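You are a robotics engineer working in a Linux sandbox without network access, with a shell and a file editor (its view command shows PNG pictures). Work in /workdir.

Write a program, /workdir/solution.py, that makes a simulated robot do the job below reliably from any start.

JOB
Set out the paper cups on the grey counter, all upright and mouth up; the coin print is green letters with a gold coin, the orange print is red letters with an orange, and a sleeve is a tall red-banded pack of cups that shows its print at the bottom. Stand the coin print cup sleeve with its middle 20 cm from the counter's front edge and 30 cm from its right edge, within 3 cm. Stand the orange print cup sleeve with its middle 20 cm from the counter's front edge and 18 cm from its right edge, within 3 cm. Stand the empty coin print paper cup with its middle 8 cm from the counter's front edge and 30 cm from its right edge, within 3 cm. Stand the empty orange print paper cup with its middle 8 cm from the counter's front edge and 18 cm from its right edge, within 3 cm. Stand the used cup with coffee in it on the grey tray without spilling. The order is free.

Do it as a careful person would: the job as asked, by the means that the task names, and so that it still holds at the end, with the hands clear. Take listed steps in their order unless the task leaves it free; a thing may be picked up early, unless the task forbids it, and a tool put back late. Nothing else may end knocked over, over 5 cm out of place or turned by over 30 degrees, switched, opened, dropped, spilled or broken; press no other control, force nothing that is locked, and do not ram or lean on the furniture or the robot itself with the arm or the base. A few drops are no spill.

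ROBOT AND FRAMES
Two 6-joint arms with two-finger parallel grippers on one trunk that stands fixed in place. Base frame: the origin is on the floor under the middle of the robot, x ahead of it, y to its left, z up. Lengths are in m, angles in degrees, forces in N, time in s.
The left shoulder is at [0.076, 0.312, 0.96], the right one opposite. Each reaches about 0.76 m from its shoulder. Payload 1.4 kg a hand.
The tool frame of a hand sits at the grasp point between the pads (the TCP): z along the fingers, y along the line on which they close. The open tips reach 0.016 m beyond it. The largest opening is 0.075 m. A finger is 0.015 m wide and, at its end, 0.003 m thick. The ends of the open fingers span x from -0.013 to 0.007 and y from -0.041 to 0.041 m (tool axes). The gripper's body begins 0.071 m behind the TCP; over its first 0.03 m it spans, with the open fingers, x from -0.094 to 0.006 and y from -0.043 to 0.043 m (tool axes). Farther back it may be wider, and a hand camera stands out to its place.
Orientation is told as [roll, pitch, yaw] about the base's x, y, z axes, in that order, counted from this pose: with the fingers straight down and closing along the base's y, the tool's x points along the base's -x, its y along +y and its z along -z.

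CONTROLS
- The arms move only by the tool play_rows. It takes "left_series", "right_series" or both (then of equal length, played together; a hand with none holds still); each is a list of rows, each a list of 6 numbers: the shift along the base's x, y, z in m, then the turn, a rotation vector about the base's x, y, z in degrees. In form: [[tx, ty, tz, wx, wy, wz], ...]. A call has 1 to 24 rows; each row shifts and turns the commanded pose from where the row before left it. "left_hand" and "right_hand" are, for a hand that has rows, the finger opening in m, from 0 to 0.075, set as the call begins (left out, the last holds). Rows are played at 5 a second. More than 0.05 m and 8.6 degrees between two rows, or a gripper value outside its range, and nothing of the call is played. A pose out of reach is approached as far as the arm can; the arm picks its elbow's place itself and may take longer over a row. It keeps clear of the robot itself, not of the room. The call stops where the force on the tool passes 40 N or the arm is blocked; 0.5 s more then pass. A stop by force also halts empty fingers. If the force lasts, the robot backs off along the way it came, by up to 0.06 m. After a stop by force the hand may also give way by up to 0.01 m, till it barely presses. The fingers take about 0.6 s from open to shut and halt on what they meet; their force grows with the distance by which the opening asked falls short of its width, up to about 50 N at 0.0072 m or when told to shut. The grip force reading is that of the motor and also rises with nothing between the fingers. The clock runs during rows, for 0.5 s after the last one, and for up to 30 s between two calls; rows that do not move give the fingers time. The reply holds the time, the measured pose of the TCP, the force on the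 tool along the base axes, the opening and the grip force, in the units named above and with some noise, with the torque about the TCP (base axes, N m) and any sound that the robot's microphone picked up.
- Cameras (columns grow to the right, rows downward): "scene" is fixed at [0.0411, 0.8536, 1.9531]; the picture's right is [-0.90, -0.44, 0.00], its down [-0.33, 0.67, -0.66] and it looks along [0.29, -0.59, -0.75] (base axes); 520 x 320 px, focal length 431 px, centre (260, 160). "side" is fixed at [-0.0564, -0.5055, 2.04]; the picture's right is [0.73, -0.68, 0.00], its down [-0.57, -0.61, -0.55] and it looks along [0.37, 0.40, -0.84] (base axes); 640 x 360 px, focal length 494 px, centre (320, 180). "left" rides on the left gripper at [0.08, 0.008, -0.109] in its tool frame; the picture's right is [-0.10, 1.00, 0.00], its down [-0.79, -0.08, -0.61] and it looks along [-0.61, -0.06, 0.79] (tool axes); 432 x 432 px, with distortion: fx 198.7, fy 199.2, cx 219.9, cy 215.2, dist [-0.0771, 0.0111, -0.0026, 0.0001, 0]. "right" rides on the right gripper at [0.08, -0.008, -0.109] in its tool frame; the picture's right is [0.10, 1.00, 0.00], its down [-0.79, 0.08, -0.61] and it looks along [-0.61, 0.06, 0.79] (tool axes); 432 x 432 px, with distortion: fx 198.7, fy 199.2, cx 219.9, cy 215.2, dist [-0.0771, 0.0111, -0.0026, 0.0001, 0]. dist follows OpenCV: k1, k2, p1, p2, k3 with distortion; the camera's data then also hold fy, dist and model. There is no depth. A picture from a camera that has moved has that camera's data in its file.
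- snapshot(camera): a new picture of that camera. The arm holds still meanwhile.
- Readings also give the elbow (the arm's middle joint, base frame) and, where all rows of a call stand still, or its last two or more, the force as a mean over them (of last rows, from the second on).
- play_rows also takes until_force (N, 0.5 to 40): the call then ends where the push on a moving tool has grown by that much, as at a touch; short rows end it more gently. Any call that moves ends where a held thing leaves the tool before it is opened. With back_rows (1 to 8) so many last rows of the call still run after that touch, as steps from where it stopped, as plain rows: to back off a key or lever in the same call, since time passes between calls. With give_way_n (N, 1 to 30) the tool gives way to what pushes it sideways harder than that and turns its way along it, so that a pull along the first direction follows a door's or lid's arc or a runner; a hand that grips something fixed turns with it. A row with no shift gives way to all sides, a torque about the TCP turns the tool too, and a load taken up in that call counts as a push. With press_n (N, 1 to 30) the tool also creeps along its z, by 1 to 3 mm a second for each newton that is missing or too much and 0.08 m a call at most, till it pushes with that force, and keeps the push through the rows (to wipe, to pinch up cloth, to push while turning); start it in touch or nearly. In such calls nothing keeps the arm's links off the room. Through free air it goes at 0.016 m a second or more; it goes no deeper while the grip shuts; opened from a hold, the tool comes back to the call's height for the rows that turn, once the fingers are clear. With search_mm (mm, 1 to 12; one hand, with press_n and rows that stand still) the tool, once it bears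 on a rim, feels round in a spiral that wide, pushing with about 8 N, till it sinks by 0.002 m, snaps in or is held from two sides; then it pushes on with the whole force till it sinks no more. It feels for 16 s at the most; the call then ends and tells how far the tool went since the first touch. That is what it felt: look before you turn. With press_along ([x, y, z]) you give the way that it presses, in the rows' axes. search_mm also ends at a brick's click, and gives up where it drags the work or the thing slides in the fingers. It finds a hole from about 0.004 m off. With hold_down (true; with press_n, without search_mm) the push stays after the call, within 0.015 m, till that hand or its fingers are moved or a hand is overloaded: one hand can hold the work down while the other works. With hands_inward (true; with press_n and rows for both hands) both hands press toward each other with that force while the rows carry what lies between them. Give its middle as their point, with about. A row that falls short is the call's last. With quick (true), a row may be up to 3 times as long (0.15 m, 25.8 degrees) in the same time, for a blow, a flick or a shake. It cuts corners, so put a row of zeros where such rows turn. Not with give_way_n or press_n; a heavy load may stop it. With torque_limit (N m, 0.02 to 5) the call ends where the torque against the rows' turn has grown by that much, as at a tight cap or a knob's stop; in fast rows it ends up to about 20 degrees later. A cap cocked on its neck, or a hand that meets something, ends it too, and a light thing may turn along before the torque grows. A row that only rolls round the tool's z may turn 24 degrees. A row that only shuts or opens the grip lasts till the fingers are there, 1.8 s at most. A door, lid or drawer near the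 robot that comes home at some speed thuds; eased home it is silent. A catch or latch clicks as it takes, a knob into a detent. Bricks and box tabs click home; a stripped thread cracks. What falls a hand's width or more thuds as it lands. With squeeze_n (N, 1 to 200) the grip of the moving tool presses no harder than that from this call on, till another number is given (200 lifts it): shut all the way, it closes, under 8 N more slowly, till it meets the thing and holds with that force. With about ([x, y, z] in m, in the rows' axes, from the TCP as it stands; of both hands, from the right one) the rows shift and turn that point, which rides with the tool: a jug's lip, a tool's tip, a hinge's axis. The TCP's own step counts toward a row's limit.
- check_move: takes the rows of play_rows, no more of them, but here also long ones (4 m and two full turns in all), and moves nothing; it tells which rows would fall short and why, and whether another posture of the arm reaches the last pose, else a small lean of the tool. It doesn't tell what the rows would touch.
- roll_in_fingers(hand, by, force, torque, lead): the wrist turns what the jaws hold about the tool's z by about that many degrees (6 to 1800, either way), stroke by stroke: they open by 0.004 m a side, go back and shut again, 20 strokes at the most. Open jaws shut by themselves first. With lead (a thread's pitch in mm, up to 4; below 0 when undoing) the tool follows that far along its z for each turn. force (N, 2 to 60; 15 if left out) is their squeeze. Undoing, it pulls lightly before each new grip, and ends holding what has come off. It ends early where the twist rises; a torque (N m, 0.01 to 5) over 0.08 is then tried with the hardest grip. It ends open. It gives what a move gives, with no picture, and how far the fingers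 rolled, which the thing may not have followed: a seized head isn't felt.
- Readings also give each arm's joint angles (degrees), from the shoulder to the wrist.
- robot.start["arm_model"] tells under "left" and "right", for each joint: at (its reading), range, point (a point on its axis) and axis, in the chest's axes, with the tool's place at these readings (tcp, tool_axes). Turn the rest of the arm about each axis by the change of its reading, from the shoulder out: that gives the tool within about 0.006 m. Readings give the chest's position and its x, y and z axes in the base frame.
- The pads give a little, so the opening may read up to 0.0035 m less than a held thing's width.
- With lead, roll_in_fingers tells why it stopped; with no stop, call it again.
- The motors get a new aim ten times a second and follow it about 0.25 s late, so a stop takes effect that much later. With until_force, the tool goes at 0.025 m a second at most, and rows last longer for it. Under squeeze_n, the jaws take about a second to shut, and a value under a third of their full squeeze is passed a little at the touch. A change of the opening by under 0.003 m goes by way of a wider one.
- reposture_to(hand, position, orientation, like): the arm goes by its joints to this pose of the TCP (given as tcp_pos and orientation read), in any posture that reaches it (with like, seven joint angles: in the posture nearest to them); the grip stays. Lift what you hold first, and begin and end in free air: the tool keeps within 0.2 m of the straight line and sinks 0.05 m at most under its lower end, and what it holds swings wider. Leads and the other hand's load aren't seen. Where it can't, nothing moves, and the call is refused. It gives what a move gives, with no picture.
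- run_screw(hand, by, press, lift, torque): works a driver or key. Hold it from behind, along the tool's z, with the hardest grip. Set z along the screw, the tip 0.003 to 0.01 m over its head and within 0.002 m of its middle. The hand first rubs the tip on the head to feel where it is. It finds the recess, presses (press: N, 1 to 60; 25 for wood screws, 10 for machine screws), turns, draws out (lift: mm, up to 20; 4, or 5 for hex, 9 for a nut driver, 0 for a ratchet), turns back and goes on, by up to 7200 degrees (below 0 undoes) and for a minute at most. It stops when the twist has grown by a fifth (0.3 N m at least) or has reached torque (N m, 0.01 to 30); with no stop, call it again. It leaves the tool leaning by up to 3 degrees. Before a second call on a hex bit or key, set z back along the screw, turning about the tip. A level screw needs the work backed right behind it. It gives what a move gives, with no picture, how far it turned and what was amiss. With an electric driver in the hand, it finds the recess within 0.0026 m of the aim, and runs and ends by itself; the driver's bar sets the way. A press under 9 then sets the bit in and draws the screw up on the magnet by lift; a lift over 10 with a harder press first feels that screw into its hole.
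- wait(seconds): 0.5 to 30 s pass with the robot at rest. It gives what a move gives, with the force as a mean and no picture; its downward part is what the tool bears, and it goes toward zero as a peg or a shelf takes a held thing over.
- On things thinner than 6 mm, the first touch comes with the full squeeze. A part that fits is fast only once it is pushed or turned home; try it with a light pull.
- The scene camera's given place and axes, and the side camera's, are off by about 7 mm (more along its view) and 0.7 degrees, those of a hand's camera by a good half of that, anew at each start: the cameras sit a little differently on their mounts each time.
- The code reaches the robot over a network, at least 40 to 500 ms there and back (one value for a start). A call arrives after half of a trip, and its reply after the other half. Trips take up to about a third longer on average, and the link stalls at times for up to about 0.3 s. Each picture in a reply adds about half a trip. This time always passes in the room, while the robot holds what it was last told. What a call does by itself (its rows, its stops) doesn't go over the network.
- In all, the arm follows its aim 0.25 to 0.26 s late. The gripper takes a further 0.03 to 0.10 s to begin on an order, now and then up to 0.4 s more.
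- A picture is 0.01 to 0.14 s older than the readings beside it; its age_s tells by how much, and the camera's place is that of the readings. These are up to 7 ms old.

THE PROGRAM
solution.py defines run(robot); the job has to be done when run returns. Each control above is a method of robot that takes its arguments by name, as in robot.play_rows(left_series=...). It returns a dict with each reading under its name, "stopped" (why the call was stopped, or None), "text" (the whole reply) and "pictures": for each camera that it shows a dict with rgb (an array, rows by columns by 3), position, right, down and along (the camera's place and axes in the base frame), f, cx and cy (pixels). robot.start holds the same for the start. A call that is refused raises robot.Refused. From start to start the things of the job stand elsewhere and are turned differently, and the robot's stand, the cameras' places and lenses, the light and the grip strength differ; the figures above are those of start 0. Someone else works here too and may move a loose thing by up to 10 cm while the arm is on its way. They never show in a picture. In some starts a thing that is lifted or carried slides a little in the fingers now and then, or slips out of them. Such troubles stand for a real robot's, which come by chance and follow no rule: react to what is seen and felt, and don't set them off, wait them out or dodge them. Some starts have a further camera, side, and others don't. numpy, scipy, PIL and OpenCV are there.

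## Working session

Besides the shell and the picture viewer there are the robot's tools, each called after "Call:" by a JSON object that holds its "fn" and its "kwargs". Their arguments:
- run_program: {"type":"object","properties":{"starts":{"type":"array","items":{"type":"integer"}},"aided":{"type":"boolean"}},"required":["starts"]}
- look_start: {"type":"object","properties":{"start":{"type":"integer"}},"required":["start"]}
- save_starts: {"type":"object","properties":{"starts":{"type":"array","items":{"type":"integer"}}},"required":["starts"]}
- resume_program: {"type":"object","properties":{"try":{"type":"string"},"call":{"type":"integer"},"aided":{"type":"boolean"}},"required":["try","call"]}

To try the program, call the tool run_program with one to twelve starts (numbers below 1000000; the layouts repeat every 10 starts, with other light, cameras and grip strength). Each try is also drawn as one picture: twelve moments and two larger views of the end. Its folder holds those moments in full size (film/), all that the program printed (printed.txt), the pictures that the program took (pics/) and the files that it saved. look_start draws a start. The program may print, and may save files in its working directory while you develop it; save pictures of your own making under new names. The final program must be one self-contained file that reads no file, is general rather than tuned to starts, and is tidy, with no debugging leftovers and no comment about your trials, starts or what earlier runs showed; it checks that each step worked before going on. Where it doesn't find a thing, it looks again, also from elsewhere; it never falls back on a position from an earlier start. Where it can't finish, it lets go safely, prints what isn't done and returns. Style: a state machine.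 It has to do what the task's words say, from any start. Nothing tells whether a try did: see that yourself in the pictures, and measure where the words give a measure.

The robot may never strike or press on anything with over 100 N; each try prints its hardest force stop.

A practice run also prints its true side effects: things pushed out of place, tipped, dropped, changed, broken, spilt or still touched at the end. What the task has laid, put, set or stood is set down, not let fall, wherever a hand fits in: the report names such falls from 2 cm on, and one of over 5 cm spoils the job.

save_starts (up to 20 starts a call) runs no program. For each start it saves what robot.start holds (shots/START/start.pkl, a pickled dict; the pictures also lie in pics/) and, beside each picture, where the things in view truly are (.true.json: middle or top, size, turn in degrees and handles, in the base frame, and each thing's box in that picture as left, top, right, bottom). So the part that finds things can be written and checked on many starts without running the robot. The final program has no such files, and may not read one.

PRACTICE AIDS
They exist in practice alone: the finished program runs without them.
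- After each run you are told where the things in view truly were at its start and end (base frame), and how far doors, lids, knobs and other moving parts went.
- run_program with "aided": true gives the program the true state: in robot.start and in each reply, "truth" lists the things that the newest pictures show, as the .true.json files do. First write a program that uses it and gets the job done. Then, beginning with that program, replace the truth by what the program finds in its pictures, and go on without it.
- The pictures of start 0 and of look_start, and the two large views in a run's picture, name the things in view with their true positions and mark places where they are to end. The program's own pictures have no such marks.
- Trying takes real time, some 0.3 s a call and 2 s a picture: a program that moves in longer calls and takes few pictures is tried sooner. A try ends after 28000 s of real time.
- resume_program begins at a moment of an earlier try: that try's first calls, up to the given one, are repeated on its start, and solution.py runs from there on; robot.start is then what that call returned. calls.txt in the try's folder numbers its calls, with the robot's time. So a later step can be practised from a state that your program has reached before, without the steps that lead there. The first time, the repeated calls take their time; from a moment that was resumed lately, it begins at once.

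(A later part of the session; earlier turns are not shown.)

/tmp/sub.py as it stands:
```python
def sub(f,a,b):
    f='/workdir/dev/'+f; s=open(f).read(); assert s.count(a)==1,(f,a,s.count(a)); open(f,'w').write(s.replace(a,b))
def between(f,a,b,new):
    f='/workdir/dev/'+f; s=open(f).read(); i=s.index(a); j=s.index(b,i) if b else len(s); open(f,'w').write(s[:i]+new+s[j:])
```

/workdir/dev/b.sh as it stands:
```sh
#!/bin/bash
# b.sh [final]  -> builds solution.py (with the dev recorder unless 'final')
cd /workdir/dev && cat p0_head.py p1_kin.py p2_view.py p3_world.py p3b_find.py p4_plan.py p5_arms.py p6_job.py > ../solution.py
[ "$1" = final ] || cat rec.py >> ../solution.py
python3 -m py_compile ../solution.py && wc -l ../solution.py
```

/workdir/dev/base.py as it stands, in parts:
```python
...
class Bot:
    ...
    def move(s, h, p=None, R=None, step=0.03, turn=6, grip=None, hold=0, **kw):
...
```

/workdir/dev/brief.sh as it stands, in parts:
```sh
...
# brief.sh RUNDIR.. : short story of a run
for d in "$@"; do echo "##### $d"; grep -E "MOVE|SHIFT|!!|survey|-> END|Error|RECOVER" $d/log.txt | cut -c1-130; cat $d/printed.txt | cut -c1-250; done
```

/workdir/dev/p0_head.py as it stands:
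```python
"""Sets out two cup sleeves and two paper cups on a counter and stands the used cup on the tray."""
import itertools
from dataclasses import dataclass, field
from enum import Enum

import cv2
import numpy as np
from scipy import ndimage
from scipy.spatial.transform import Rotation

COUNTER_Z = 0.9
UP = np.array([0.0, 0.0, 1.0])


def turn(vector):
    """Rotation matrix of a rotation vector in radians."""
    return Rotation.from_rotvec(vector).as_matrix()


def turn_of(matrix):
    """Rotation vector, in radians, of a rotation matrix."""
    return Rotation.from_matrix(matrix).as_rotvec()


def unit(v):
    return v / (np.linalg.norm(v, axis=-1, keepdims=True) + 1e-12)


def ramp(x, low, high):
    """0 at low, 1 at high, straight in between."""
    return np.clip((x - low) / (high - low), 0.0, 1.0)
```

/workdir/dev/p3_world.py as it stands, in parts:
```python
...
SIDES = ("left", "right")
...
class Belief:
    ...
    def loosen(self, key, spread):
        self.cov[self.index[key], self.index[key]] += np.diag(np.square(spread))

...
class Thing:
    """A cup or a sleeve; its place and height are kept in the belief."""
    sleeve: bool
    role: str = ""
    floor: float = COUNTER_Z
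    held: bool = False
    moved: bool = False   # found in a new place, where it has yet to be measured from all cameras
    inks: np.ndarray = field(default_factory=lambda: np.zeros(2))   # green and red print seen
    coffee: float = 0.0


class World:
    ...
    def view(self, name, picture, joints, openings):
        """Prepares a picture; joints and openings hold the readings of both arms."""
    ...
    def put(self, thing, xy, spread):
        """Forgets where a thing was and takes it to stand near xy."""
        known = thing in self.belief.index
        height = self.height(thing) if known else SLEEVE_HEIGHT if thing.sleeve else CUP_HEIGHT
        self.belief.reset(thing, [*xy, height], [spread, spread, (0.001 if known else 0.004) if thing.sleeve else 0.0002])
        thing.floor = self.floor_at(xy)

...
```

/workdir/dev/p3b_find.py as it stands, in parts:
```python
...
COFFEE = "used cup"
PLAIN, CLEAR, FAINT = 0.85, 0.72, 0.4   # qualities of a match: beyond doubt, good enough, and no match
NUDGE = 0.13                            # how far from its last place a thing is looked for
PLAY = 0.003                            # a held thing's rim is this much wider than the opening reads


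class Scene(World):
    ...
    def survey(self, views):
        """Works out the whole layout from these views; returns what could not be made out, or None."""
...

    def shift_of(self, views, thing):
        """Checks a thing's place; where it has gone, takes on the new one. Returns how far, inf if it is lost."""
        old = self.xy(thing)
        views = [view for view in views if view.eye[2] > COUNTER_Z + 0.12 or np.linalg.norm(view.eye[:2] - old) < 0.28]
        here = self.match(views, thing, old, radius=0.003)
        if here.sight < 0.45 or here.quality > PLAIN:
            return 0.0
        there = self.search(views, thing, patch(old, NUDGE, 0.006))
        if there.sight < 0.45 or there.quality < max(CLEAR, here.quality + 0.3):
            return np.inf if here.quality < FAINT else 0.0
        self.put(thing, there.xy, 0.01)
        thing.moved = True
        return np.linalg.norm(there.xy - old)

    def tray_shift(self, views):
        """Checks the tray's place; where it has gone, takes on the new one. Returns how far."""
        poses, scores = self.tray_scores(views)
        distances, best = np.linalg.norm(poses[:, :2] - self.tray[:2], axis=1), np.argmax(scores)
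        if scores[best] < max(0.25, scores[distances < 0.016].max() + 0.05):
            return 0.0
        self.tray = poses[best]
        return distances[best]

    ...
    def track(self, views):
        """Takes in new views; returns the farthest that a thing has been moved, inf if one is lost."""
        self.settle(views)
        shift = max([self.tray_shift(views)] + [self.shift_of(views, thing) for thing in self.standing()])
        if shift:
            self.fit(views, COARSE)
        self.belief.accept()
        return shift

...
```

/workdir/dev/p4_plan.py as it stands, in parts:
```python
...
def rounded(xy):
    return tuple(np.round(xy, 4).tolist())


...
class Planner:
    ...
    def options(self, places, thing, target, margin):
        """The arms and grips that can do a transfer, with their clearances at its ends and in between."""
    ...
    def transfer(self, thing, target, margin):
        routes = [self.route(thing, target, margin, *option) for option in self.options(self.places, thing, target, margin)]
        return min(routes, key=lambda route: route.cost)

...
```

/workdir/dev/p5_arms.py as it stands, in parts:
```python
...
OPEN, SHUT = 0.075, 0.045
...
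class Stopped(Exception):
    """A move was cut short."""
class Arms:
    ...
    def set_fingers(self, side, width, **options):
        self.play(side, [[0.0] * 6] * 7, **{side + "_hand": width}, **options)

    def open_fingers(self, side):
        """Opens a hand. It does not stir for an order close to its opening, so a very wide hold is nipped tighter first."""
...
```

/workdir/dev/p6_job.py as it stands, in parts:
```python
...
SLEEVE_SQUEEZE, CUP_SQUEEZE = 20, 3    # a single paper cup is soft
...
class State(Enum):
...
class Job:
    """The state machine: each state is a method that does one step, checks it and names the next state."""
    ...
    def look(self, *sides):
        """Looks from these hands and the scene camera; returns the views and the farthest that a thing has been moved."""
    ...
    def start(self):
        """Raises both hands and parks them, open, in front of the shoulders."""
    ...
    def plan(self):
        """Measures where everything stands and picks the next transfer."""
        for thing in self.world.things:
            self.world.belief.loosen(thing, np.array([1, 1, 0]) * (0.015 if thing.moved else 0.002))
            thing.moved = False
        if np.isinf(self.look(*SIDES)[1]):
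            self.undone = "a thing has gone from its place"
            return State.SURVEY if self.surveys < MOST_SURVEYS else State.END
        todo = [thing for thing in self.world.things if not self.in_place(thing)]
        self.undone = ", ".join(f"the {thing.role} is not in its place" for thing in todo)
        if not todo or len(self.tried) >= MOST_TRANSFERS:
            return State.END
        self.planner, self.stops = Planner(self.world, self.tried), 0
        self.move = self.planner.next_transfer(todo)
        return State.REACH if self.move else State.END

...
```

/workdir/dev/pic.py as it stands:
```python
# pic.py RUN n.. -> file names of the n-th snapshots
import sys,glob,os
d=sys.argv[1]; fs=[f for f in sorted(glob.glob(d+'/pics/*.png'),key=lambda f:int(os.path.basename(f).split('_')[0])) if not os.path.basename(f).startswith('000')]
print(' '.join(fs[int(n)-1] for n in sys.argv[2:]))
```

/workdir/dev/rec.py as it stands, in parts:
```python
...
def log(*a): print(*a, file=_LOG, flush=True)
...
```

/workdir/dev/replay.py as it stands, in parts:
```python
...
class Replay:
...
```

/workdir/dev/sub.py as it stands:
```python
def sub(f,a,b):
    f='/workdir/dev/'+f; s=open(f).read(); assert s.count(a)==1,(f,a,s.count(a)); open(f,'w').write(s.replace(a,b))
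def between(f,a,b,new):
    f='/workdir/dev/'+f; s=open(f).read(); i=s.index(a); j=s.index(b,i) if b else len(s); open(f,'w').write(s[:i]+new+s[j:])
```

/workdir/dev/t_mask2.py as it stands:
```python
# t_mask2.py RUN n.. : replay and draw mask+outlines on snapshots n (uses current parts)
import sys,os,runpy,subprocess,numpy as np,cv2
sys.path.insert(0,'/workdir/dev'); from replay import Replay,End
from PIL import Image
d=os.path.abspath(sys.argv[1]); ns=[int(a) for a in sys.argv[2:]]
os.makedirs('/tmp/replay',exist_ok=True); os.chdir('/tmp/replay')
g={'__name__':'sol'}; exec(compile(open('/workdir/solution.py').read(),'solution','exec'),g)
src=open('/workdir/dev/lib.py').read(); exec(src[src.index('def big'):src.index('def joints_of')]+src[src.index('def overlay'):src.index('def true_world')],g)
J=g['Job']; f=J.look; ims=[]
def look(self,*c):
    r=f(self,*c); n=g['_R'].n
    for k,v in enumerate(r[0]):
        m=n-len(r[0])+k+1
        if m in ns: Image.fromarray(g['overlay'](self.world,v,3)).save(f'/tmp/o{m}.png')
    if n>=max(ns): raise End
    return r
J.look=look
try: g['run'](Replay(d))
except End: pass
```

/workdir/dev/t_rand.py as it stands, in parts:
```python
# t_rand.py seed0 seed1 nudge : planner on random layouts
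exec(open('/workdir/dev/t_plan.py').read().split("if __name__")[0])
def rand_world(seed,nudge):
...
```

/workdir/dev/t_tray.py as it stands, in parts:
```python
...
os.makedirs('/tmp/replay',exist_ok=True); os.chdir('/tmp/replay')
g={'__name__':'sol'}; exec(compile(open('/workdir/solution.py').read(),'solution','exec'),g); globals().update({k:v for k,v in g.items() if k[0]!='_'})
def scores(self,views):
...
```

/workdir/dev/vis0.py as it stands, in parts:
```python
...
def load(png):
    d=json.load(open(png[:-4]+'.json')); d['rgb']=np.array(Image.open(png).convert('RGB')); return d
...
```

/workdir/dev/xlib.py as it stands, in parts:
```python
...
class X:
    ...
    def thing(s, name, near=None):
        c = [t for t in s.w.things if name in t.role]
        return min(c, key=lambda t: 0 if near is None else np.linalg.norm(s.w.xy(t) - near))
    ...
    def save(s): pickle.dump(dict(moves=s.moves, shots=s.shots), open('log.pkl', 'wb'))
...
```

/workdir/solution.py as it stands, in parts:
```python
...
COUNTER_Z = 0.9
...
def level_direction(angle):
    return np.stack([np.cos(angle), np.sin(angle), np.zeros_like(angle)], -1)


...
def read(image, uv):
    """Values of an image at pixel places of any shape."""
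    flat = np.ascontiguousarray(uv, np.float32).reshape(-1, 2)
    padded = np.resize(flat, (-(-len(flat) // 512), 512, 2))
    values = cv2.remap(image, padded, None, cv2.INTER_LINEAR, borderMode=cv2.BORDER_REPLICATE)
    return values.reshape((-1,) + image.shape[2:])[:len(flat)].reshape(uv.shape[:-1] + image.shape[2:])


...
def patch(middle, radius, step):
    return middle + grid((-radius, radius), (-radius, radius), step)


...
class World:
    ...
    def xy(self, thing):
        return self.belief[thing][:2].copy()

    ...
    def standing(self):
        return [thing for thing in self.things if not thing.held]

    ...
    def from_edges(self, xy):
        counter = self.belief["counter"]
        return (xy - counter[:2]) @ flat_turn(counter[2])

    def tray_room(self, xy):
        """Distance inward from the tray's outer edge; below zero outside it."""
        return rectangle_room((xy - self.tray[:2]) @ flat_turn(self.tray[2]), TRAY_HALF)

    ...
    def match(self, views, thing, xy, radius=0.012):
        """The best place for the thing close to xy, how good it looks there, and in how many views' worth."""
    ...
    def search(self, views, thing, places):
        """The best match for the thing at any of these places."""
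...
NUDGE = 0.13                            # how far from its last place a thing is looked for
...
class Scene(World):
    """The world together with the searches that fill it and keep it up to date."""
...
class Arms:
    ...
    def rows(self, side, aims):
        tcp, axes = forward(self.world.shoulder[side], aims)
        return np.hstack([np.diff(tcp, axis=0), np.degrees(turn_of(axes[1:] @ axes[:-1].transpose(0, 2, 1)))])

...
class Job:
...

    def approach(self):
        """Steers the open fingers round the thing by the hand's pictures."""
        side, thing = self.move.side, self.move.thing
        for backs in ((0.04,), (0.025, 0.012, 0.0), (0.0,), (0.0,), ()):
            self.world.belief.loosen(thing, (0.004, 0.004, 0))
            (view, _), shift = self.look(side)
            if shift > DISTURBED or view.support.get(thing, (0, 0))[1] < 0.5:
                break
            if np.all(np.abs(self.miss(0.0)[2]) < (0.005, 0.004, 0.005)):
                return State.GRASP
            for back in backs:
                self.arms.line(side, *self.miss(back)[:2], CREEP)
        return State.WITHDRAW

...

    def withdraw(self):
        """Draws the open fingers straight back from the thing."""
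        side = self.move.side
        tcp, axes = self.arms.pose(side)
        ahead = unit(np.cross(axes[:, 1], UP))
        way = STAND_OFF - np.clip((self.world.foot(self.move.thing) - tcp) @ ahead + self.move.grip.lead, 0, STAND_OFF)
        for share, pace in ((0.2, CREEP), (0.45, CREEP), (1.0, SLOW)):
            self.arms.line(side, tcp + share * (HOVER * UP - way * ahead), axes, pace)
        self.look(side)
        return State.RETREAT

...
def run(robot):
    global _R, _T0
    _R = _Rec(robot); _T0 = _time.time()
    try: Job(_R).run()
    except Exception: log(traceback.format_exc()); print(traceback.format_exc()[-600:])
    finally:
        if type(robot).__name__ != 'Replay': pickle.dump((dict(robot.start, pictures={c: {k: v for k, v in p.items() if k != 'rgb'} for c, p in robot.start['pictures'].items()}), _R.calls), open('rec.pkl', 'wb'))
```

```bash
cd /workdir; n=$(grep -n "SHIFT inf" runs/019_start36/log.txt | head -1 | cut -d: -f1); sed -n "$((n-24)),$((n+4))p" runs/019_start36/log.txt | cut -c1-190; grep -E "weak.* q (0\.[0-3]|-)" runs/019_start36/log.txt | awk '{print $2,$3,$5,$7}' | tr '\n' ';'
```

```text
== -> REACH t=215.7 call 164 real 536
     orange sleeve  [0.504 0.046] [0.2  0.18] [0.    0.335] 0.00 err [ 3.7 -4.8] z -0.0 tilt 0
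     coin sleeve    [0.51  0.166] [0.206 0.299] [0.132 0.009] 0.00 err [ 4.  -3.2] z 0.5 tilt 0
     orange cup     [0.382 0.05 ] [0.078 0.183] [0.    0.381] 0.00 err [ 3.3 -2.3] z -0.5 tilt 0
     coin cup       [0.481 0.262] [0.176 0.395] [0.478 0.194] 0.00 err [ 4.  -2.5] z -0.5 tilt 0
     used cup       [0.595 0.276] [0.29 0.41] [0.    0.303] 0.52 err [ 3.8 -3.8] z -0.5 tilt 0
     tray [0.61  0.52  0.035] counter [ 0.303 -0.133 -0.005] [array([ 0.2,  0.3, -0.4,  2.4, -0.7, -2.6]), array([-0. ,  1.1, -1.6,  5.7, -1.5, -2.9])]
   MOVE coin cup left dip 45 head [-45.  -37.5] to [0.384 0.167] n 9 cost 7.5
      weak/shifted orange sleeve q 0.93 sight 0.98 [ 0.  -1.5]
   look #88 left stray [-0.2 -0.9 -0.2] [-0.6 -0.2  0.4] os:0.52/0.77 cs:0.69/0.79 oc:1.00/0.83 cc:1.00/0.76 uc:0.71/0.80 counter:0.60/0.86
   look #89 scene stray [ 0.1 -0.1  0.2] [-0.  0.  0.] os:0.46/0.56 cs:0.89/0.74 oc:0.63/0.71 cc:1.00/0.81 uc:1.00/0.81 counter:0.47/0.84
      target err [ 4.1 -2.2] z -0.5 tilt 0 miss [-119.1  -56.8  144.7]
      weak/shifted orange sleeve q 0.75 sight 0.70 [-1.5  3. ]
   look #90 left stray [-0.5 -1.4  1.5] [-0.6  0.1  0.4] os:0.24/0.84 cs:0.58/0.75 oc:1.00/0.80 cc:1.00/0.82 uc:0.90/0.80 counter:0.57/0.87
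   look #91 scene stray [ 0.4 -0.   0.1] [-0. -0.  0.] os:0.46/0.58 cs:0.74/0.71 oc:0.21/0.75 cc:0.52/0.76 uc:1.00/0.82 counter:0.46/0.84
      target err [ 3.8 -2.3] z -0.5 tilt 0 miss [-72.8  -1.1  93.2]
      leg off [-1.9  0.1 -1.5] w 0.075
   line l off [-1.4 -1.3 -1.4] [0.  0.5 0.1] lead [ 0.1  0.3  0.2 -0.2 -0.2  0.1] w 0.075 F [-0.4, 1.1, 3.3]
== -> APPROACH t=226.6 call 171 real 557
      weak/shifted orange sleeve q 0.31 sight 0.46 [1.5 1.5]
      weak/shifted coin sleeve q 0.92 sight 0.89 [0. 0.]
      weak/shifted orange cup q 0.90 sight 0.81 [0. 3.]
   look #92 left stray [ 0.4 -0.2  1.6] [-0.4  0.3  0.6] cs:0.19/0.76 oc:0.94/0.74 cc:1.00/0.72 uc:0.39/0.81 counter:0.53/0.87
   look #93 scene stray [0.  0.1 0.1] [-0.  0. -0.] os:0.46/0.56 cs:0.89/0.74 oc:0.81/0.70 cc:0.44/0.73 uc:1.00/0.82 counter:0.54/0.85
   SHIFT inf
      target err [ 4.1 -2.6] z -0.5 tilt 0 miss [-62.1   0.1  10.7]
== -> WITHDRAW t=226.6 call 173 real 561
   width 0.075 0.0
   line l off [-1.3 -1.4 -2.1] [-0.1  0.5 -0. ] lead [ 0.   0.2  0.  -0.3 -0.2  0.1] w 0.075 F [-2.1, -0.6, -1.0]
orange sleeve 0.31 0.46;orange sleeve 0.31 0.46;orange sleeve 0.29 0.46;orange sleeve 0.30 0.46;orange sleeve 0.28 0.46;orange sleeve 0.28 0.46;orange sleeve 0.30 0.46;orange sleeve 0.30 0.46;orange sleeve 0.31 0.46;orange sleeve 0.31 0.46;orange sleeve 0.30 0.46;orange sleeve 0.30 0.46;orange sleeve 0.30 0.46;orange sleeve 0.33 0.46;orange sleeve 0.32 0.46;orange sleeve 0.31 0.46;orange sleeve 0.31 0.46;orange sleeve 0.31 0.46;orange sleeve 0.29 0.46;orange sleeve 0.30 0.46;orange sleeve 0.32 0.46;orange sleeve 0.32 0.46;orange sleeve 0.31 0.46;orange sleeve 0.32 0.46;orange sleeve 0.32 0.46;
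```

```bash
cd /workdir; python3 dev/t_mask2.py runs/019_start36 89 93; python3 - <<'E'
from PIL import Image
import subprocess
f=subprocess.check_output('python3 dev/pic.py runs/019_start36 93',shell=True).decode().split()[0]
a=Image.open(f).convert('RGB'); print(a.size)
o=Image.open('/tmp/o93.png')
import numpy as np
box=(200,20,420,220)
im=Image.new('RGB',(1320,600)); im.paste(a.crop(box).resize((660,600),Image.BICUBIC),(0,0)); im.paste(o.crop(tuple(3*x for x in box)),(660,0)); im.save('/tmp/m.png')
E
```

```text
(520, 320)
```

View /tmp/m.png

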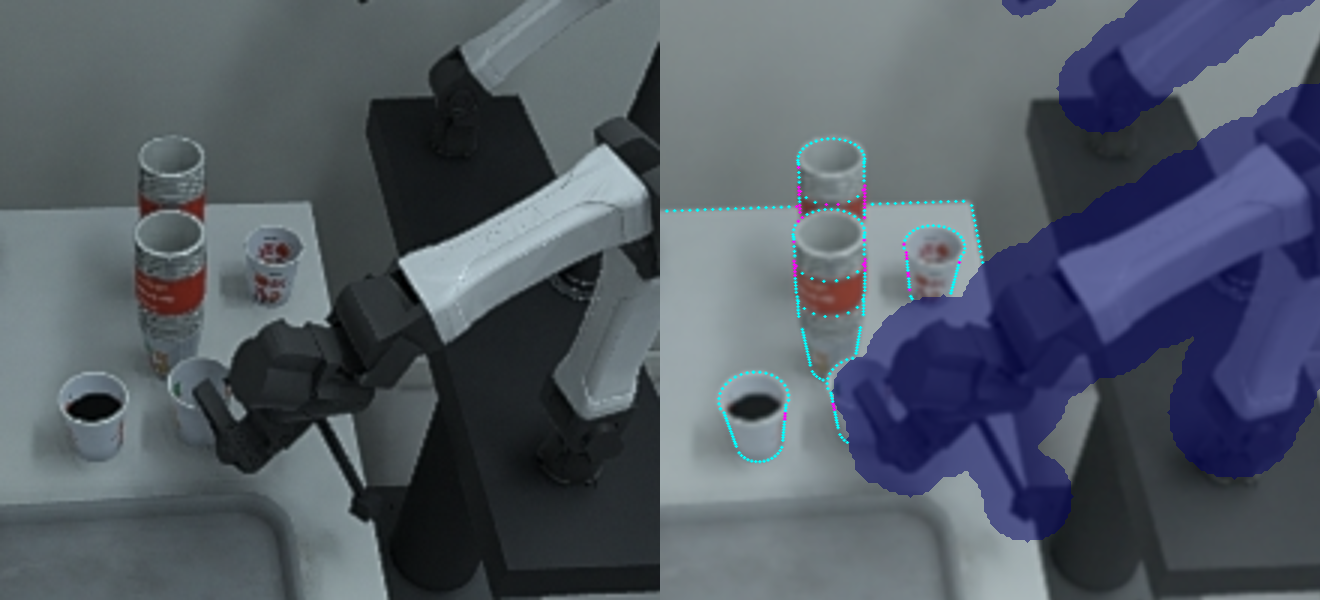

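```bash
cd /workdir; cat > dev/t_shift.py <<'E'
# t_shift.py RUN : replay; at each look also track a copy of the world with one thing's belief displaced -> /tmp/shift_<run>.pkl
import sys,os,numpy as np,copy,pickle
sys.path.insert(0,'/workdir/dev'); from replay import Replay,End
d=os.path.abspath(sys.argv[1]); name=os.path.basename(d); sol=sys.argv[2] if len(sys.argv)>2 else '/workdir/solution.py'
os.makedirs('/tmp/replay_'+name,exist_ok=True); os.chdir('/tmp/replay_'+name)
g={'__name__':'sol'}; exec(compile(open(sol).read(),'solution','exec'),g); globals().update({k:v for k,v in g.items() if k[0]!='_'})
rng=np.random.default_rng(1); rows=[]; cur={}
for s in ('plan','reach','approach','lift','carry','withdraw','recover'):
    def w(self,f=getattr(Job,s),s=s): cur['state']=s; cur['job']=self; return f(self)
    setattr(Job,s,w)
so=Scene.shift_of
def shift_of(self,views,thing):
    old=self.xy(thing); vs=[v for v in views if v.eye[2]>COUNTER_Z+0.12 or np.linalg.norm(v.eye[:2]-old)<0.28]
    here=self.match(vs,thing,old,radius=0.003); inj=cur.get('inj')
    there=self.search(vs,thing,patch(old,NUDGE,0.006)) if here.sight>0.2 and here.quality<0.9 else None
    r=so(self,views,thing); job=cur['job']
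    k=self.things.index(thing); true=inj[1] if inj and inj[0]==k else old
    rows.append(dict(run=name,n=g['_R'].n,state=cur['state'],role=thing.role,target=job.move is not None and job.move.thing.role==thing.role and cur['state']!='plan',inj=None if not inj else inj[0]==k,d=inj[2] if inj else 0,
        q=here.quality,s=here.sight,tq=there and there.quality,ts=there and there.sight,terr=there and np.linalg.norm(there.xy-true),tdist=there and np.linalg.norm(there.xy-old),r=r,drift=np.linalg.norm(old-self.belief.mean[self.belief.index[thing]][:2])))
    return r
Scene.shift_of=shift_of
tr=Scene.track
def track(self,views):
    job=cur['job']; st=self.standing()
    picks=[st[rng.integers(len(st))]]
    if cur['state'] in('reach','approach') and job.move.thing not in picks: picks.append(job.move.thing)
    for t in picks:
        w=copy.deepcopy(self); k=self.things.index(t); true=self.xy(t)
        for _ in range(50):
            dist=rng.uniform(0.02,0.1); p=true+dist*level_direction(np.float64(rng.uniform(0,6.283)))[:2]
            if all(np.linalg.norm(p-self.xy(o))>0.085 for o in self.things if o is not t) and w.from_edges(p).min()>0.03 and (w.tray_room(p)<-0.035 or w.tray_room(p)>0.055): break
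        own=w.belief.index[w.things[k]]; w.belief.mean[own][:2]=p; w.belief.value[own][:2]=p
        cur['inj']=(k,true,dist); tr(w,[copy.copy(v) for v in views]); cur['inj']=None
    return tr(self,views)
Scene.track=track
try: g['run'](Replay(d))
except End: pass
pickle.dump(rows,open('/tmp/shift_%s.pkl'%name,'wb')); print(name,len(rows))
E
export OMP_NUM_THREADS=1; cp dev/last_019.py /tmp/sol019.py; (for s in 31 32 34 36; do timeout 280 python3 dev/t_shift.py runs/019_start$s /tmp/sol019.py; done > /tmp/a.txt 2>&1 &); for s in 38 39 49; do timeout 280 python3 dev/t_shift.py runs/019_start$s /tmp/sol019.py; done 2>&1 | tail; cat /tmp/a.txt
```

```text
All five things stand in their places.
019_start38 630
All five things stand in their places.
019_start39 617
All five things stand in their places.
019_start49 604
All five things stand in their places.
019_start31 585
All five things stand in their places.
019_start32 594
All five things stand in their places.
019_start34 639
```

```bash
cd /workdir; sleep 100; cat /tmp/a.txt | tail -2; cat > dev/t_shift2.py <<'E'
import pickle,glob,numpy as np,collections
R=[r for f in sorted(glob.glob('/tmp/shift_*.pkl')) for r in pickle.load(open(f,'rb'))]
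pres=[r for r in R if r['inj'] is None]; ab=[r for r in R if r['inj']]; by=[r for r in R if r['inj'] is False]
print(len(pres),len(ab),len(by))
def hist(rows,title):
    print(title); qs=[-9,0,.1,.2,.3,.4,.5,.6,.7,.85,9]; ss=[0.2,.45,.6,.8,1.2,9]
    print('   q<',qs[1:])
    for a,b in zip(ss,ss[1:]): print('  s%.2f'%a,np.histogram([r['q'] for r in rows if a<=r['s']<b],qs)[0])
hist(pres,'present'); hist([r for r in ab if r['drift']<0.012 and r['d']>0.03],'absent')
print('false alarms',collections.Counter((r['run'],r['role'],r['r']==np.inf) for r in pres if r['r']))
print('bystander alarms',collections.Counter((r['r']==np.inf) for r in by if r['r'] and r['run']!='019_start36'))
for st in ('plan','reach','approach','lift','carry','withdraw'):
  for tg in (True,False):
    rows=[r for r in ab if r['state']==st and r['target']==tg]
    if rows: print(st,tg,len(rows),dict(collections.Counter('absorbed' if r['r']==0 and r['drift']>r['d']-0.008 else 'unseen' if r['r']==0 and r['s']<.45 else 'missed' if r['r']==0 else 'lost' if r['r']==np.inf else 'found' if r['terr']<0.012 else 'wrong' for r in rows)))
print('present, there-here gain'); 
for r in sorted([r for r in pres if r['tq'] and r['tdist']>0.012 and r['ts']>=0.45],key=lambda r:r['q']-r['tq'])[:8]: print('  ',r['run'],r['n'],r['state'],r['role'],'q %.2f s %.2f tq %.2f ts %.2f dist %.3f'%(r['q'],r['s'],r['tq'],r['ts'],r['tdist']))
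print('missed/wrong')
for r in [r for r in ab if r['s']>=.45 and r['drift']<r['d']-0.008 and (r['r']==0 or r['r']<9 and r['terr']>0.012)][:25]: print('  ',r['run'],r['n'],r['state'],r['role'],r['target'],'d %.3f drift %.3f q %.2f s %.2f'%(r['d'],r['drift'],r['q'],r['s']),r['tq'] and 'tq %.2f ts %.2f terr %.3f r %.3f'%(r['tq'],r['ts'],r['terr'],r['r']))
E
python3 dev/t_shift2.py
```

```text
All five things stand in their places.
019_start34 639
1532 450 1687
present
   q< [0, 0.1, 0.2, 0.3, 0.4, 0.5, 0.6, 0.7, 0.85, 9]
  s0.20 [ 0  0  0  0  3  0  4 10 15 22]
  s0.45 [ 0  0  0  0  0  0  0  2  7 39]
  s0.60 [  0   0   0   0   0   0   0   0   7 101]
  s0.80 [  0   0   0   0   0   0   0   0   5 732]
  s1.20 [  0   0   0   0   0   0   0   0   0 514]
absent
   q< [0, 0.1, 0.2, 0.3, 0.4, 0.5, 0.6, 0.7, 0.85, 9]
  s0.20 [12  1  1  2  0  1  0  0  0  0]
  s0.45 [7 0 0 0 0 1 0 0 0 0]
  s0.60 [3 0 0 0 0 0 0 0 0 0]
  s0.80 [4 0 0 0 0 0 0 0 0 0]
  s1.20 [0 0 0 0 0 0 0 0 0 0]
false alarms Counter()
bystander alarms Counter({np.False_: 1})
plan False 36 {'found': 35, 'absorbed': 1}
reach True 60 {'found': 57, 'wrong': 3}
reach False 47 {'found': 41, 'lost': 3, 'unseen': 3}
approach True 90 {'found': 71, 'wrong': 3, 'lost': 1, 'missed': 3, 'absorbed': 5, 'unseen': 7}
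approach False 74 {'found': 64, 'lost': 3, 'unseen': 7}
lift False 31 {'found': 22, 'unseen': 8, 'lost': 1}
carry False 82 {'found': 59, 'wrong': 2, 'lost': 6, 'unseen': 14, 'missed': 1}
withdraw True 7 {'found': 6, 'absorbed': 1}
withdraw False 23 {'found': 21, 'unseen': 2}
present, there-here gain
missed/wrong
   019_start31 102 approach used cup True d 0.023 drift 0.013 q 1.14 s 0.73 None
   019_start31 106 carry coin sleeve False d 0.022 drift 0.010 q 0.76 s 0.97 tq 1.18 ts 0.89 terr 0.020 r 0.010
   019_start32 108 approach orange sleeve True d 0.030 drift 0.020 q 1.10 s 1.30 None
   019_start38 45 carry orange cup False d 0.033 drift 0.001 q 0.47 s 0.45 tq 1.48 ts 0.35 terr 0.004 r 0.000
   019_start38 89 approach orange cup True d 0.037 drift 0.028 q 0.08 s 1.18 tq 1.24 ts 0.82 terr 0.014 r 0.028
   019_start39 83 reach coin sleeve True d 0.075 drift 0.063 q -0.43 s 0.63 tq 1.07 ts 0.83 terr 0.014 r 0.063
   019_start39 85 approach coin sleeve True d 0.031 drift 0.023 q 1.13 s 1.17 None
```

```bash
cd /workdir; sed -i "s/if r\['drift'\]<0.012 and r\['d'\]>0.03\]/if r['d']>0.04]/" dev/t_shift2.py; OMP_NUM_THREADS=1 timeout 560 python3 dev/t_shift.py runs/019_start36 /tmp/sol019.py; python3 dev/t_shift2.py | head -32; python3 - <<'E'
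import pickle,glob,numpy as np
R=[r for f in sorted(glob.glob('/tmp/shift_*.pkl')) for r in pickle.load(open(f,'rb'))]
for r in R:
    if r['inj'] and r['target'] and r['state']=='approach' and r['r']==0 and r['d']>0.035: print(r['run'],r['n'],r['role'],'d %.3f drift %.3f q %.2f s %.2f'%(r['d'],r['drift'],r['q'],r['s']),r['tq'] and 'tq %.2f ts %.2f terr %.3f'%(r['tq'],r['ts'],r['terr']))
E
```

```text
Not done: the coin cup is not in its place, the used cup is not in its place.
019_start36 1233
2031 600 2271
present
   q< [0, 0.1, 0.2, 0.3, 0.4, 0.5, 0.6, 0.7, 0.85, 9]
  s0.20 [ 0  0  0  0  3  0  5 11 18 27]
  s0.45 [ 0  0  0  7 18  0  0  5 13 43]
  s0.60 [  0   0   0   0   0   0   0   0  21 113]
  s0.80 [  0   0   0   0   0   0   0   3   8 879]
  s1.20 [  0   0   0   0   0   0   0   0   3 780]
absent
   q< [0, 0.1, 0.2, 0.3, 0.4, 0.5, 0.6, 0.7, 0.85, 9]
  s0.20 [12  2  1  3  0  1  0  0  0  0]
  s0.45 [14  0  0  0  1  0  0  0  0  0]
  s0.60 [35  4  4  0  1  0  0  0  0  0]
  s0.80 [172   4   0   4   2   0   0   0   1   0]
  s1.20 [130  17   6   1   1   1   1   0   0   0]
false alarms Counter({('019_start36', 'orange sleeve', True): 25})
bystander alarms Counter({np.False_: 1})
plan False 55 {'found': 52, 'absorbed': 3}
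reach True 96 {'found': 91, 'wrong': 5}
reach False 77 {'found': 65, 'lost': 4, 'unseen': 5, 'wrong': 3}
approach True 109 {'found': 89, 'wrong': 3, 'lost': 2, 'missed': 3, 'absorbed': 5, 'unseen': 7}
approach False 91 {'found': 76, 'lost': 8, 'unseen': 7}
lift False 35 {'found': 25, 'unseen': 9, 'lost': 1}
carry False 94 {'found': 70, 'wrong': 2, 'lost': 6, 'unseen': 15, 'missed': 1}
withdraw True 10 {'found': 8, 'absorbed': 1, 'wrong': 1}
withdraw False 33 {'found': 23, 'unseen': 4, 'lost': 6}
present, there-here gain
   019_start36 178 reach orange sleeve q 0.31 s 0.46 tq 0.72 ts 0.57 dist 0.022
   019_start36 124 reach orange sleeve q 0.30 s 0.46 tq 0.70 ts 0.57 dist 0.020
   019_start36 93 approach orange sleeve q 0.31 s 0.46 tq 0.52 ts 0.51 dist 0.068
   019_start36 102 reach orange sleeve q 0.69 s 0.89 tq 0.82 ts 0.57 dist 0.055
   019_start36 207 reach orange sleeve q 0.66 s 0.90 tq 0.78 ts 0.57 dist 0.055
019_start34 20 coin cup d 0.098 drift 0.005 q -0.61 s 0.34 tq 1.18 ts 0.84 terr 0.003
019_start34 41 used cup d 0.092 drift 0.004 q -0.20 s 0.24 tq 1.19 ts 0.69 terr 0.005
019_start34 66 coin sleeve d 0.078 drift 0.003 q -0.69 s 0.36 tq 1.10 ts 0.52 terr 0.004
019_start39 87 coin sleeve d 0.082 drift 0.016 q 0.06 s 0.41 tq 0.83 ts 1.07 terr 0.005
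019_start39 110 orange sleeve d 0.079 drift 0.004 q -0.12 s 0.40 tq 1.18 ts 1.38 terr 0.002
```

```bash
cd /workdir/dev; python3 - <<'E'
from sub import *
between('p3b_find.py','    def shift_of(','    def tray_shift(','''    def shift_of(self, views, thing):
        """Checks a thing's place; where it has gone, takes on the new one. Returns how far, inf if it is lost."""
        old = self.xy(thing)
        views = [view for view in views if view.eye[2] > COUNTER_Z + 0.12 or np.linalg.norm(view.eye[:2] - old) < 0.28]
        here = self.match(views, thing, old, radius=0.003)
        if here.quality > PLAIN:
            return 0.0
        there = self.search(views, thing, patch(old, NUDGE, 0.006))
        if there.sight > IN_SIGHT and there.quality > max(PLAIN, here.quality + 0.4):
            self.put(thing, there.xy, 0.01)
            thing.alarms, thing.moved = thing.alarms + 1, True
            return np.linalg.norm(there.xy - old)
        if here.sight > IN_SIGHT and here.quality < FAINT:
            thing.alarms += 1
            return np.inf
        return 0.0

''')
sub('p3b_find.py','''PLAIN, CLEAR, FAINT = 0.85, 0.72, 0.4   # qualities of a match: beyond doubt, good enough, and no match
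NUDGE = 0.13                            # how far from its last place a thing is looked for
PLAY = 0.003                            # a held thing's rim is this much wider than the opening reads
''','''PLAIN, CLEAR, FAINT = 0.85, 0.72, 0.12   # qualities of a match: beyond doubt, good enough, and no match
IN_SIGHT = 0.45                          # so much of an outline has to be in sight for a match to count
NUDGE = 0.13                             # how far from its last place a thing is looked for
MOST_ALARMS = 4                          # a thing that seems to move more often is judged only from all cameras together
PLAY = 0.003                             # a held thing's rim is this much wider than the opening reads
''')
sub('p3b_find.py','''        shift = max([self.tray_shift(views)] + [self.shift_of(views, thing) for thing in self.standing()])
''','''        watched = [thing for thing in self.standing() if thing.alarms < MOST_ALARMS or len(views) > 2]
        shift = max([self.tray_shift(views)] + [self.shift_of(views, thing) for thing in watched])
''')
sub('p3_world.py','''    inks: np''','''    alarms: int = 0       # how often it has seemed to be gone from its place
    inks: np''')
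E
cd ..; dev/b.sh; cp solution.py /tmp/sol020.py; sed -i 's/if here.sight>0.2 and here.quality<0.9 else None/if here.quality<0.85 else None/; s/    r=so(self,views,thing); job/    drift=np.linalg.norm(old-self.belief.mean[self.belief.index[thing]][:2]); r=so(self,views,thing); job/; s/,drift=np.linalg.norm(old-self.belief.mean\[self.belief.index\[thing\]\]\[:2\]))/,drift=drift)/' dev/t_shift.py; grep -n drift dev/t_shift.py | cut -c1-80; rm /tmp/shift_*.pkl
export OMP_NUM_THREADS=1; (for s in 31 32 34 36; do python3 dev/t_shift.py runs/019_start$s /tmp/sol020.py; done > /tmp/a.txt 2>&1 &); for s in 38 39 49 41; do python3 dev/t_shift.py runs/019_start$s /tmp/sol020.py; done 2>&1 | tail; cat /tmp/a.txt
```

```text
1686 ../solution.py
16:    drift=np.linalg.norm(old-self.belief.mean[self.belief.index[thing]][:2]);
19:        q=here.quality,s=here.sight,tq=there and there.quality,ts=there and t
diverged at call 128
019_start38 337
All five things stand in their places.
019_start39 617
All five things stand in their places.
019_start49 604
All five things stand in their places.
019_start41 588
All five things stand in their places.
019_start31 585
All five things stand in their places.
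019_start32 594
All five things stand in their places.
019_start34 639
```

```bash
cd /workdir; sleep 45; tail -2 /tmp/a.txt; python3 dev/t_shift2.py | sed -n '16,60p' | cut -c1-150; python3 - <<'E'
import pickle,glob,numpy as np
R=[r for f in sorted(glob.glob('/tmp/shift_*.pkl')) for r in pickle.load(open(f,'rb'))]
for r in R:
    if not r['inj'] and r['r']: print(r['run'],r['n'],r['state'],r['role'],r['inj'],'d %.3f drift %.3f q %.2f s %.2f'%(r['d'],r['drift'],r['q'],r['s']),r['tq'] and 'tq %.2f ts %.2f terr %.3f'%(r['tq'],r['ts'],r['terr']))
E
```

```text
diverged at call 175
019_start36 448
false alarms Counter({('019_start38', 'orange cup', np.False_): 1})
bystander alarms Counter({np.False_: 2})
plan False 43 {'found': 41, 'absorbed': 2}
reach True 74 {'found': 69, 'wrong': 5}
reach False 56 {'found': 50, 'lost': 3, 'unseen': 3}
approach True 109 {'found': 94, 'wrong': 2, 'lost': 2, 'missed': 3, 'absorbed': 5, 'unseen': 3}
approach False 90 {'found': 74, 'lost': 7, 'wrong': 1, 'unseen': 7, 'missed': 1}
lift False 38 {'found': 29, 'unseen': 7, 'lost': 2}
carry False 96 {'found': 74, 'wrong': 2, 'lost': 8, 'unseen': 11, 'missed': 1}
withdraw True 8 {'found': 6, 'absorbed': 1, 'wrong': 1}
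withdraw False 27 {'found': 22, 'unseen': 4, 'lost': 1}
present, there-here gain
   019_start38 68 carry orange cup q 0.00 s 0.00 tq 0.87 ts 0.58 dist 0.143
   019_start36 93 approach orange sleeve q 0.31 s 0.46 tq 0.52 ts 0.51 dist 0.068
   019_start41 114 withdraw coin cup q 0.81 s 0.26 tq 0.47 ts 0.55 dist 0.056
missed/wrong
   019_start31 20 approach orange cup True d 0.062 drift 0.004 q -0.50 s 1.29 tq 0.94 ts 0.85 terr 0.022 r 0.077
   019_start31 85 carry coin sleeve False d 0.082 drift 0.000 q -0.23 s 0.45 tq 1.02 ts 0.81 terr 0.119 r 0.130
   019_start31 102 approach used cup True d 0.023 drift 0.013 q 1.14 s 0.73 None
   019_start31 106 carry coin sleeve False d 0.022 drift 0.000 q 0.76 s 0.97 tq 1.18 ts 0.89 terr 0.020 r 0.010
   019_start32 108 approach orange sleeve True d 0.030 drift 0.020 q 1.10 s 1.30 None
   019_start36 39 reach coin sleeve True d 0.035 drift 0.001 q 0.33 s 1.94 tq 1.07 ts 1.85 terr 0.016 r 0.036
   019_start36 41 reach coin sleeve True d 0.042 drift 0.001 q 0.12 s 1.89 tq 1.08 ts 1.75 terr 0.012 r 0.038
   019_start36 84 withdraw orange sleeve True d 0.098 drift 0.004 q -0.66 s 0.93 tq 0.87 ts 0.66 terr 0.012 r 0.085
   019_start38 45 carry orange cup False d 0.033 drift 0.001 q 0.47 s 0.45 tq 1.48 ts 0.35 terr 0.004 r 0.000
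   019_start38 58 reach coin sleeve True d 0.041 drift 0.001 q 0.09 s 1.89 tq 1.24 ts 1.71 terr 0.013 r 0.039
   019_start39 64 approach orange cup True d 0.041 drift 0.004 q 0.03 s 0.77 tq 0.97 ts 1.00 terr 0.026 r 0.051
   019_start39 83 reach coin sleeve True d 0.075 drift 0.002 q -0.43 s 0.63 tq 1.07 ts 0.83 terr 0.014 r 0.063
   019_start39 85 approach coin sleeve True d 0.031 drift 0.023 q 1.13 s 1.17 None
   019_start41 83 approach coin sleeve False d 0.021 drift 0.000 q 0.62 s 0.81 tq 0.92 ts 0.87 terr 0.001 r 0.000
   019_start49 83 reach coin sleeve True d 0.075 drift 0.002 q -0.61 s 1.34 tq 1.18 ts 1.84 terr 0.012 r 0.069
019_start31 85 carry orange sleeve False d 0.082 drift 0.000 q 0.61 s 0.65 tq 1.12 ts 0.70 terr 0.124
019_start38 68 carry orange cup False d 0.060 drift 0.000 q 0.00 s 0.00 tq 0.86 ts 0.58 terr 0.142
019_start38 68 carry orange cup None d 0.000 drift 0.000 q 0.00 s 0.00 tq 0.87 ts 0.58 terr 0.143
```

```bash
cd /workdir/dev; python3 - <<'E'
from sub import *
between('p3b_find.py','    def shift_of(','    def tray_shift(','''    def presence(self, views, thing):
        """How the thing shows at its place, and the views that count for it: not those that graze the counter from afar."""
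        xy = self.xy(thing)
        views = [view for view in views if view.eye[2] > COUNTER_Z + 0.12 or np.linalg.norm(view.eye[:2] - xy) < 0.28]
        return self.match(views, thing, xy, radius=0.003), views

    def shift_of(self, views, thing):
        """Checks a thing's place; where it has gone, takes on the new one. Returns how far, inf if it is lost."""
        old, (here, views) = self.xy(thing), self.presence(views, thing)
        if here.sight == 0 or here.quality > PLAIN:
            return 0.0
        there = self.search(views, thing, patch(old, NUDGE, 0.006))
        if there.sight > IN_SIGHT and there.quality > max(PLAIN, here.quality + 0.4):
            self.put(thing, there.xy, 0.01)
            thing.alarms, thing.moved = thing.alarms + 1, True
            return np.linalg.norm(there.xy - old)
        if here.sight > IN_SIGHT and here.quality < FAINT:
            thing.alarms += 1
            return np.inf
        return 0.0

''')
sub('p3b_find.py','''        shift = max([self.tray_shift''','''        watched.sort(key=lambda thing: self.presence(views, thing)[0].quality)
        shift = max([self.tray_shift''')
between('p6_job.py','''        for thing in self.world.things:
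            self.world.belief.loosen''','''        todo = [thing''','''        for thing in self.world.things:
            self.world.belief.loosen(thing, np.array([1, 1, 0]) * (0.015 if thing.moved else 0.002))
        if np.isinf(self.look(*SIDES)[1]) or sum(thing.moved for thing in self.world.things) > 1:
            self.undone = "things have gone from their places"
            return State.SURVEY if self.surveys < MOST_SURVEYS else State.END
        for thing in self.world.things:
            thing.moved = False
''')
E
sed -n '/def plan/,/def reach/p' p6_job.py
cat >> rec.py <<'E'
# ---- faults (dev only): FAULTS is set by b.sh
E
cat > faults.py <<'E'
# ================= DEV ONLY: fault injection =================
_F = {'plans': 0, 'skip': 0, 'rng': None, 'slip': None, 'secret': False}
def _rng(job):
    if _F['rng'] is None: _F['rng'] = np.random.default_rng(int(job.robot.start['pictures']['scene']['rgb'].sum()) % 99991)
    return _F['rng']
if 'survey' in FAULTS:
    MOST_SURVEYS = 12
    _ret = Job.retreat
    def _retreat(self):
        _ret(self); log('   FAULT forced survey'); return State.SURVEY
    Job.retreat = _retreat
if 'nudge' in FAULTS:
    _plan, _lk = Job.plan, Job.look
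    def _plan2(self):
        st = _plan(self); r = _rng(self); _F['plans'] += 1
        if 'when' not in _F: _F['when'] = set(r.choice([1, 2, 3, 4, 5, 6], 2, replace=False))
        if st is not State.REACH or _F['plans'] not in _F['when']: return st
        move, planner, w = self.move, self.planner, self.world
        for _ in range(60):
            thing = move.thing if r.random() < 0.6 else w.things[r.integers(5)]; old = w.xy(thing)
            new = rounded(old + r.uniform(0.04, 0.1) * level_direction(np.float64(r.uniform(0, 6.283)))[:2]); a = np.array(new)
            if min(np.linalg.norm(a - w.xy(o)) for o in w.things if o is not thing) < 0.095 or w.from_edges(a).min() < 0.05 or -0.04 < w.tray_room(a) < 0.06 or a[0] > 0.72: continue
            if any(planner.options(planner.places, thing, new, 0.011)): break
        else: return st
        log('   FAULT nudge', thing.role, old, '->', a, 'target' if thing is move.thing else 'other')
        self.move = planner.transfer(thing, new, 0.011); s = State.REACH
        while s is not State.PLAN: s = getattr(self, s.name.lower())()
        self.tried.pop(); w.put(thing, old, 0.002); self.move = move; _F['skip'] = int(r.integers(3)); log('   FAULT armed, blind looks', _F['skip'])
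        return st
    def _look2(self, *c):
        if _F['skip']: _F['skip'] -= 1; return [], 0.0
        return _lk(self, *c)
    Job.plan, Job.look = _plan2, _look2
if 'slip' in FAULTS:
    _ct, _gr = Job.carry_through, Job.grasp
    def _grasp2(self):
        r = _rng(self); _F['plans'] += 1
        if 'when' not in _F: _F['when'] = set(r.choice([1, 2, 3, 4, 5, 6], 2, replace=False))
        _F['slip'] = int(r.integers(2)) + 1 if _F['plans'] in _F['when'] else None
        return _gr(self)
    def _carry2(self, poses):
        if _F['slip']: _F['slip'] -= 1
        if _F['slip'] != 0: return _ct(self, poses)
        _F['slip'] = None; side = self.move.side; _ct(self, poses[:max(1, len(poses) // 2)])
        log('   FAULT slip', self.move.thing.role); self.arms.open_fingers(side)
        if _rng(self).random() < 0.5:
            log('   FAULT regrip'); self.arms.set_fingers(side, SHUT, squeeze_n=SLEEVE_SQUEEZE if self.move.thing.sleeve else CUP_SQUEEZE)
        raise Stopped('fault: slipped')
    Job.grasp, Job.carry_through = _grasp2, _carry2
E
sed -i '$d' rec.py
cat > b.sh <<'E'
#!/bin/bash
# b.sh [final | fault names..]  -> builds solution.py (with the dev recorder unless 'final'; faults: survey nudge slip)
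cd /workdir/dev && cat p0_head.py p1_kin.py p2_view.py p3_world.py p3b_find.py p4_plan.py p5_arms.py p6_job.py > ../solution.py
if [ "$1" != final ]; then cat rec.py >> ../solution.py; [ -n "$1" ] && { echo "FAULTS = '$*'" >> ../solution.py; cat faults.py >> ../solution.py; }; fi
python3 -m py_compile ../solution.py && wc -l ../solution.py
E
sed -i 's/MOVE|SHIFT/MOVE|FAULT|SHIFT/' brief.sh; cd ..; dev/b.sh; for s in 38 36; do python3 dev/replay.py runs/019_start$s; grep -c SHIFT /tmp/replay/log.txt; done; dev/b.sh survey
```

```text
    def plan(self):
        """Measures where everything stands and picks the next transfer."""
        for thing in self.world.things:
            self.world.belief.loosen(thing, np.array([1, 1, 0]) * (0.015 if thing.moved else 0.002))
        if np.isinf(self.look(*SIDES)[1]) or sum(thing.moved for thing in self.world.things) > 1:
            self.undone = "things have gone from their places"
            return State.SURVEY if self.surveys < MOST_SURVEYS else State.END
        for thing in self.world.things:
            thing.moved = False
        todo = [thing for thing in self.world.things if not self.in_place(thing)]
        self.undone = ", ".join(f"the {thing.role} is not in its place" for thing in todo)
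        if not todo or len(self.tried) >= MOST_TRANSFERS:
            return State.END
        self.planner, self.stops = Planner(self.world, self.tried), 0
        self.move = self.planner.next_transfer(todo)
        return State.REACH if self.move else State.END

    def reach(self):
1692 ../solution.py
All five things stand in their places.
0
diverged at call 175
0
1742 ../solution.py
```

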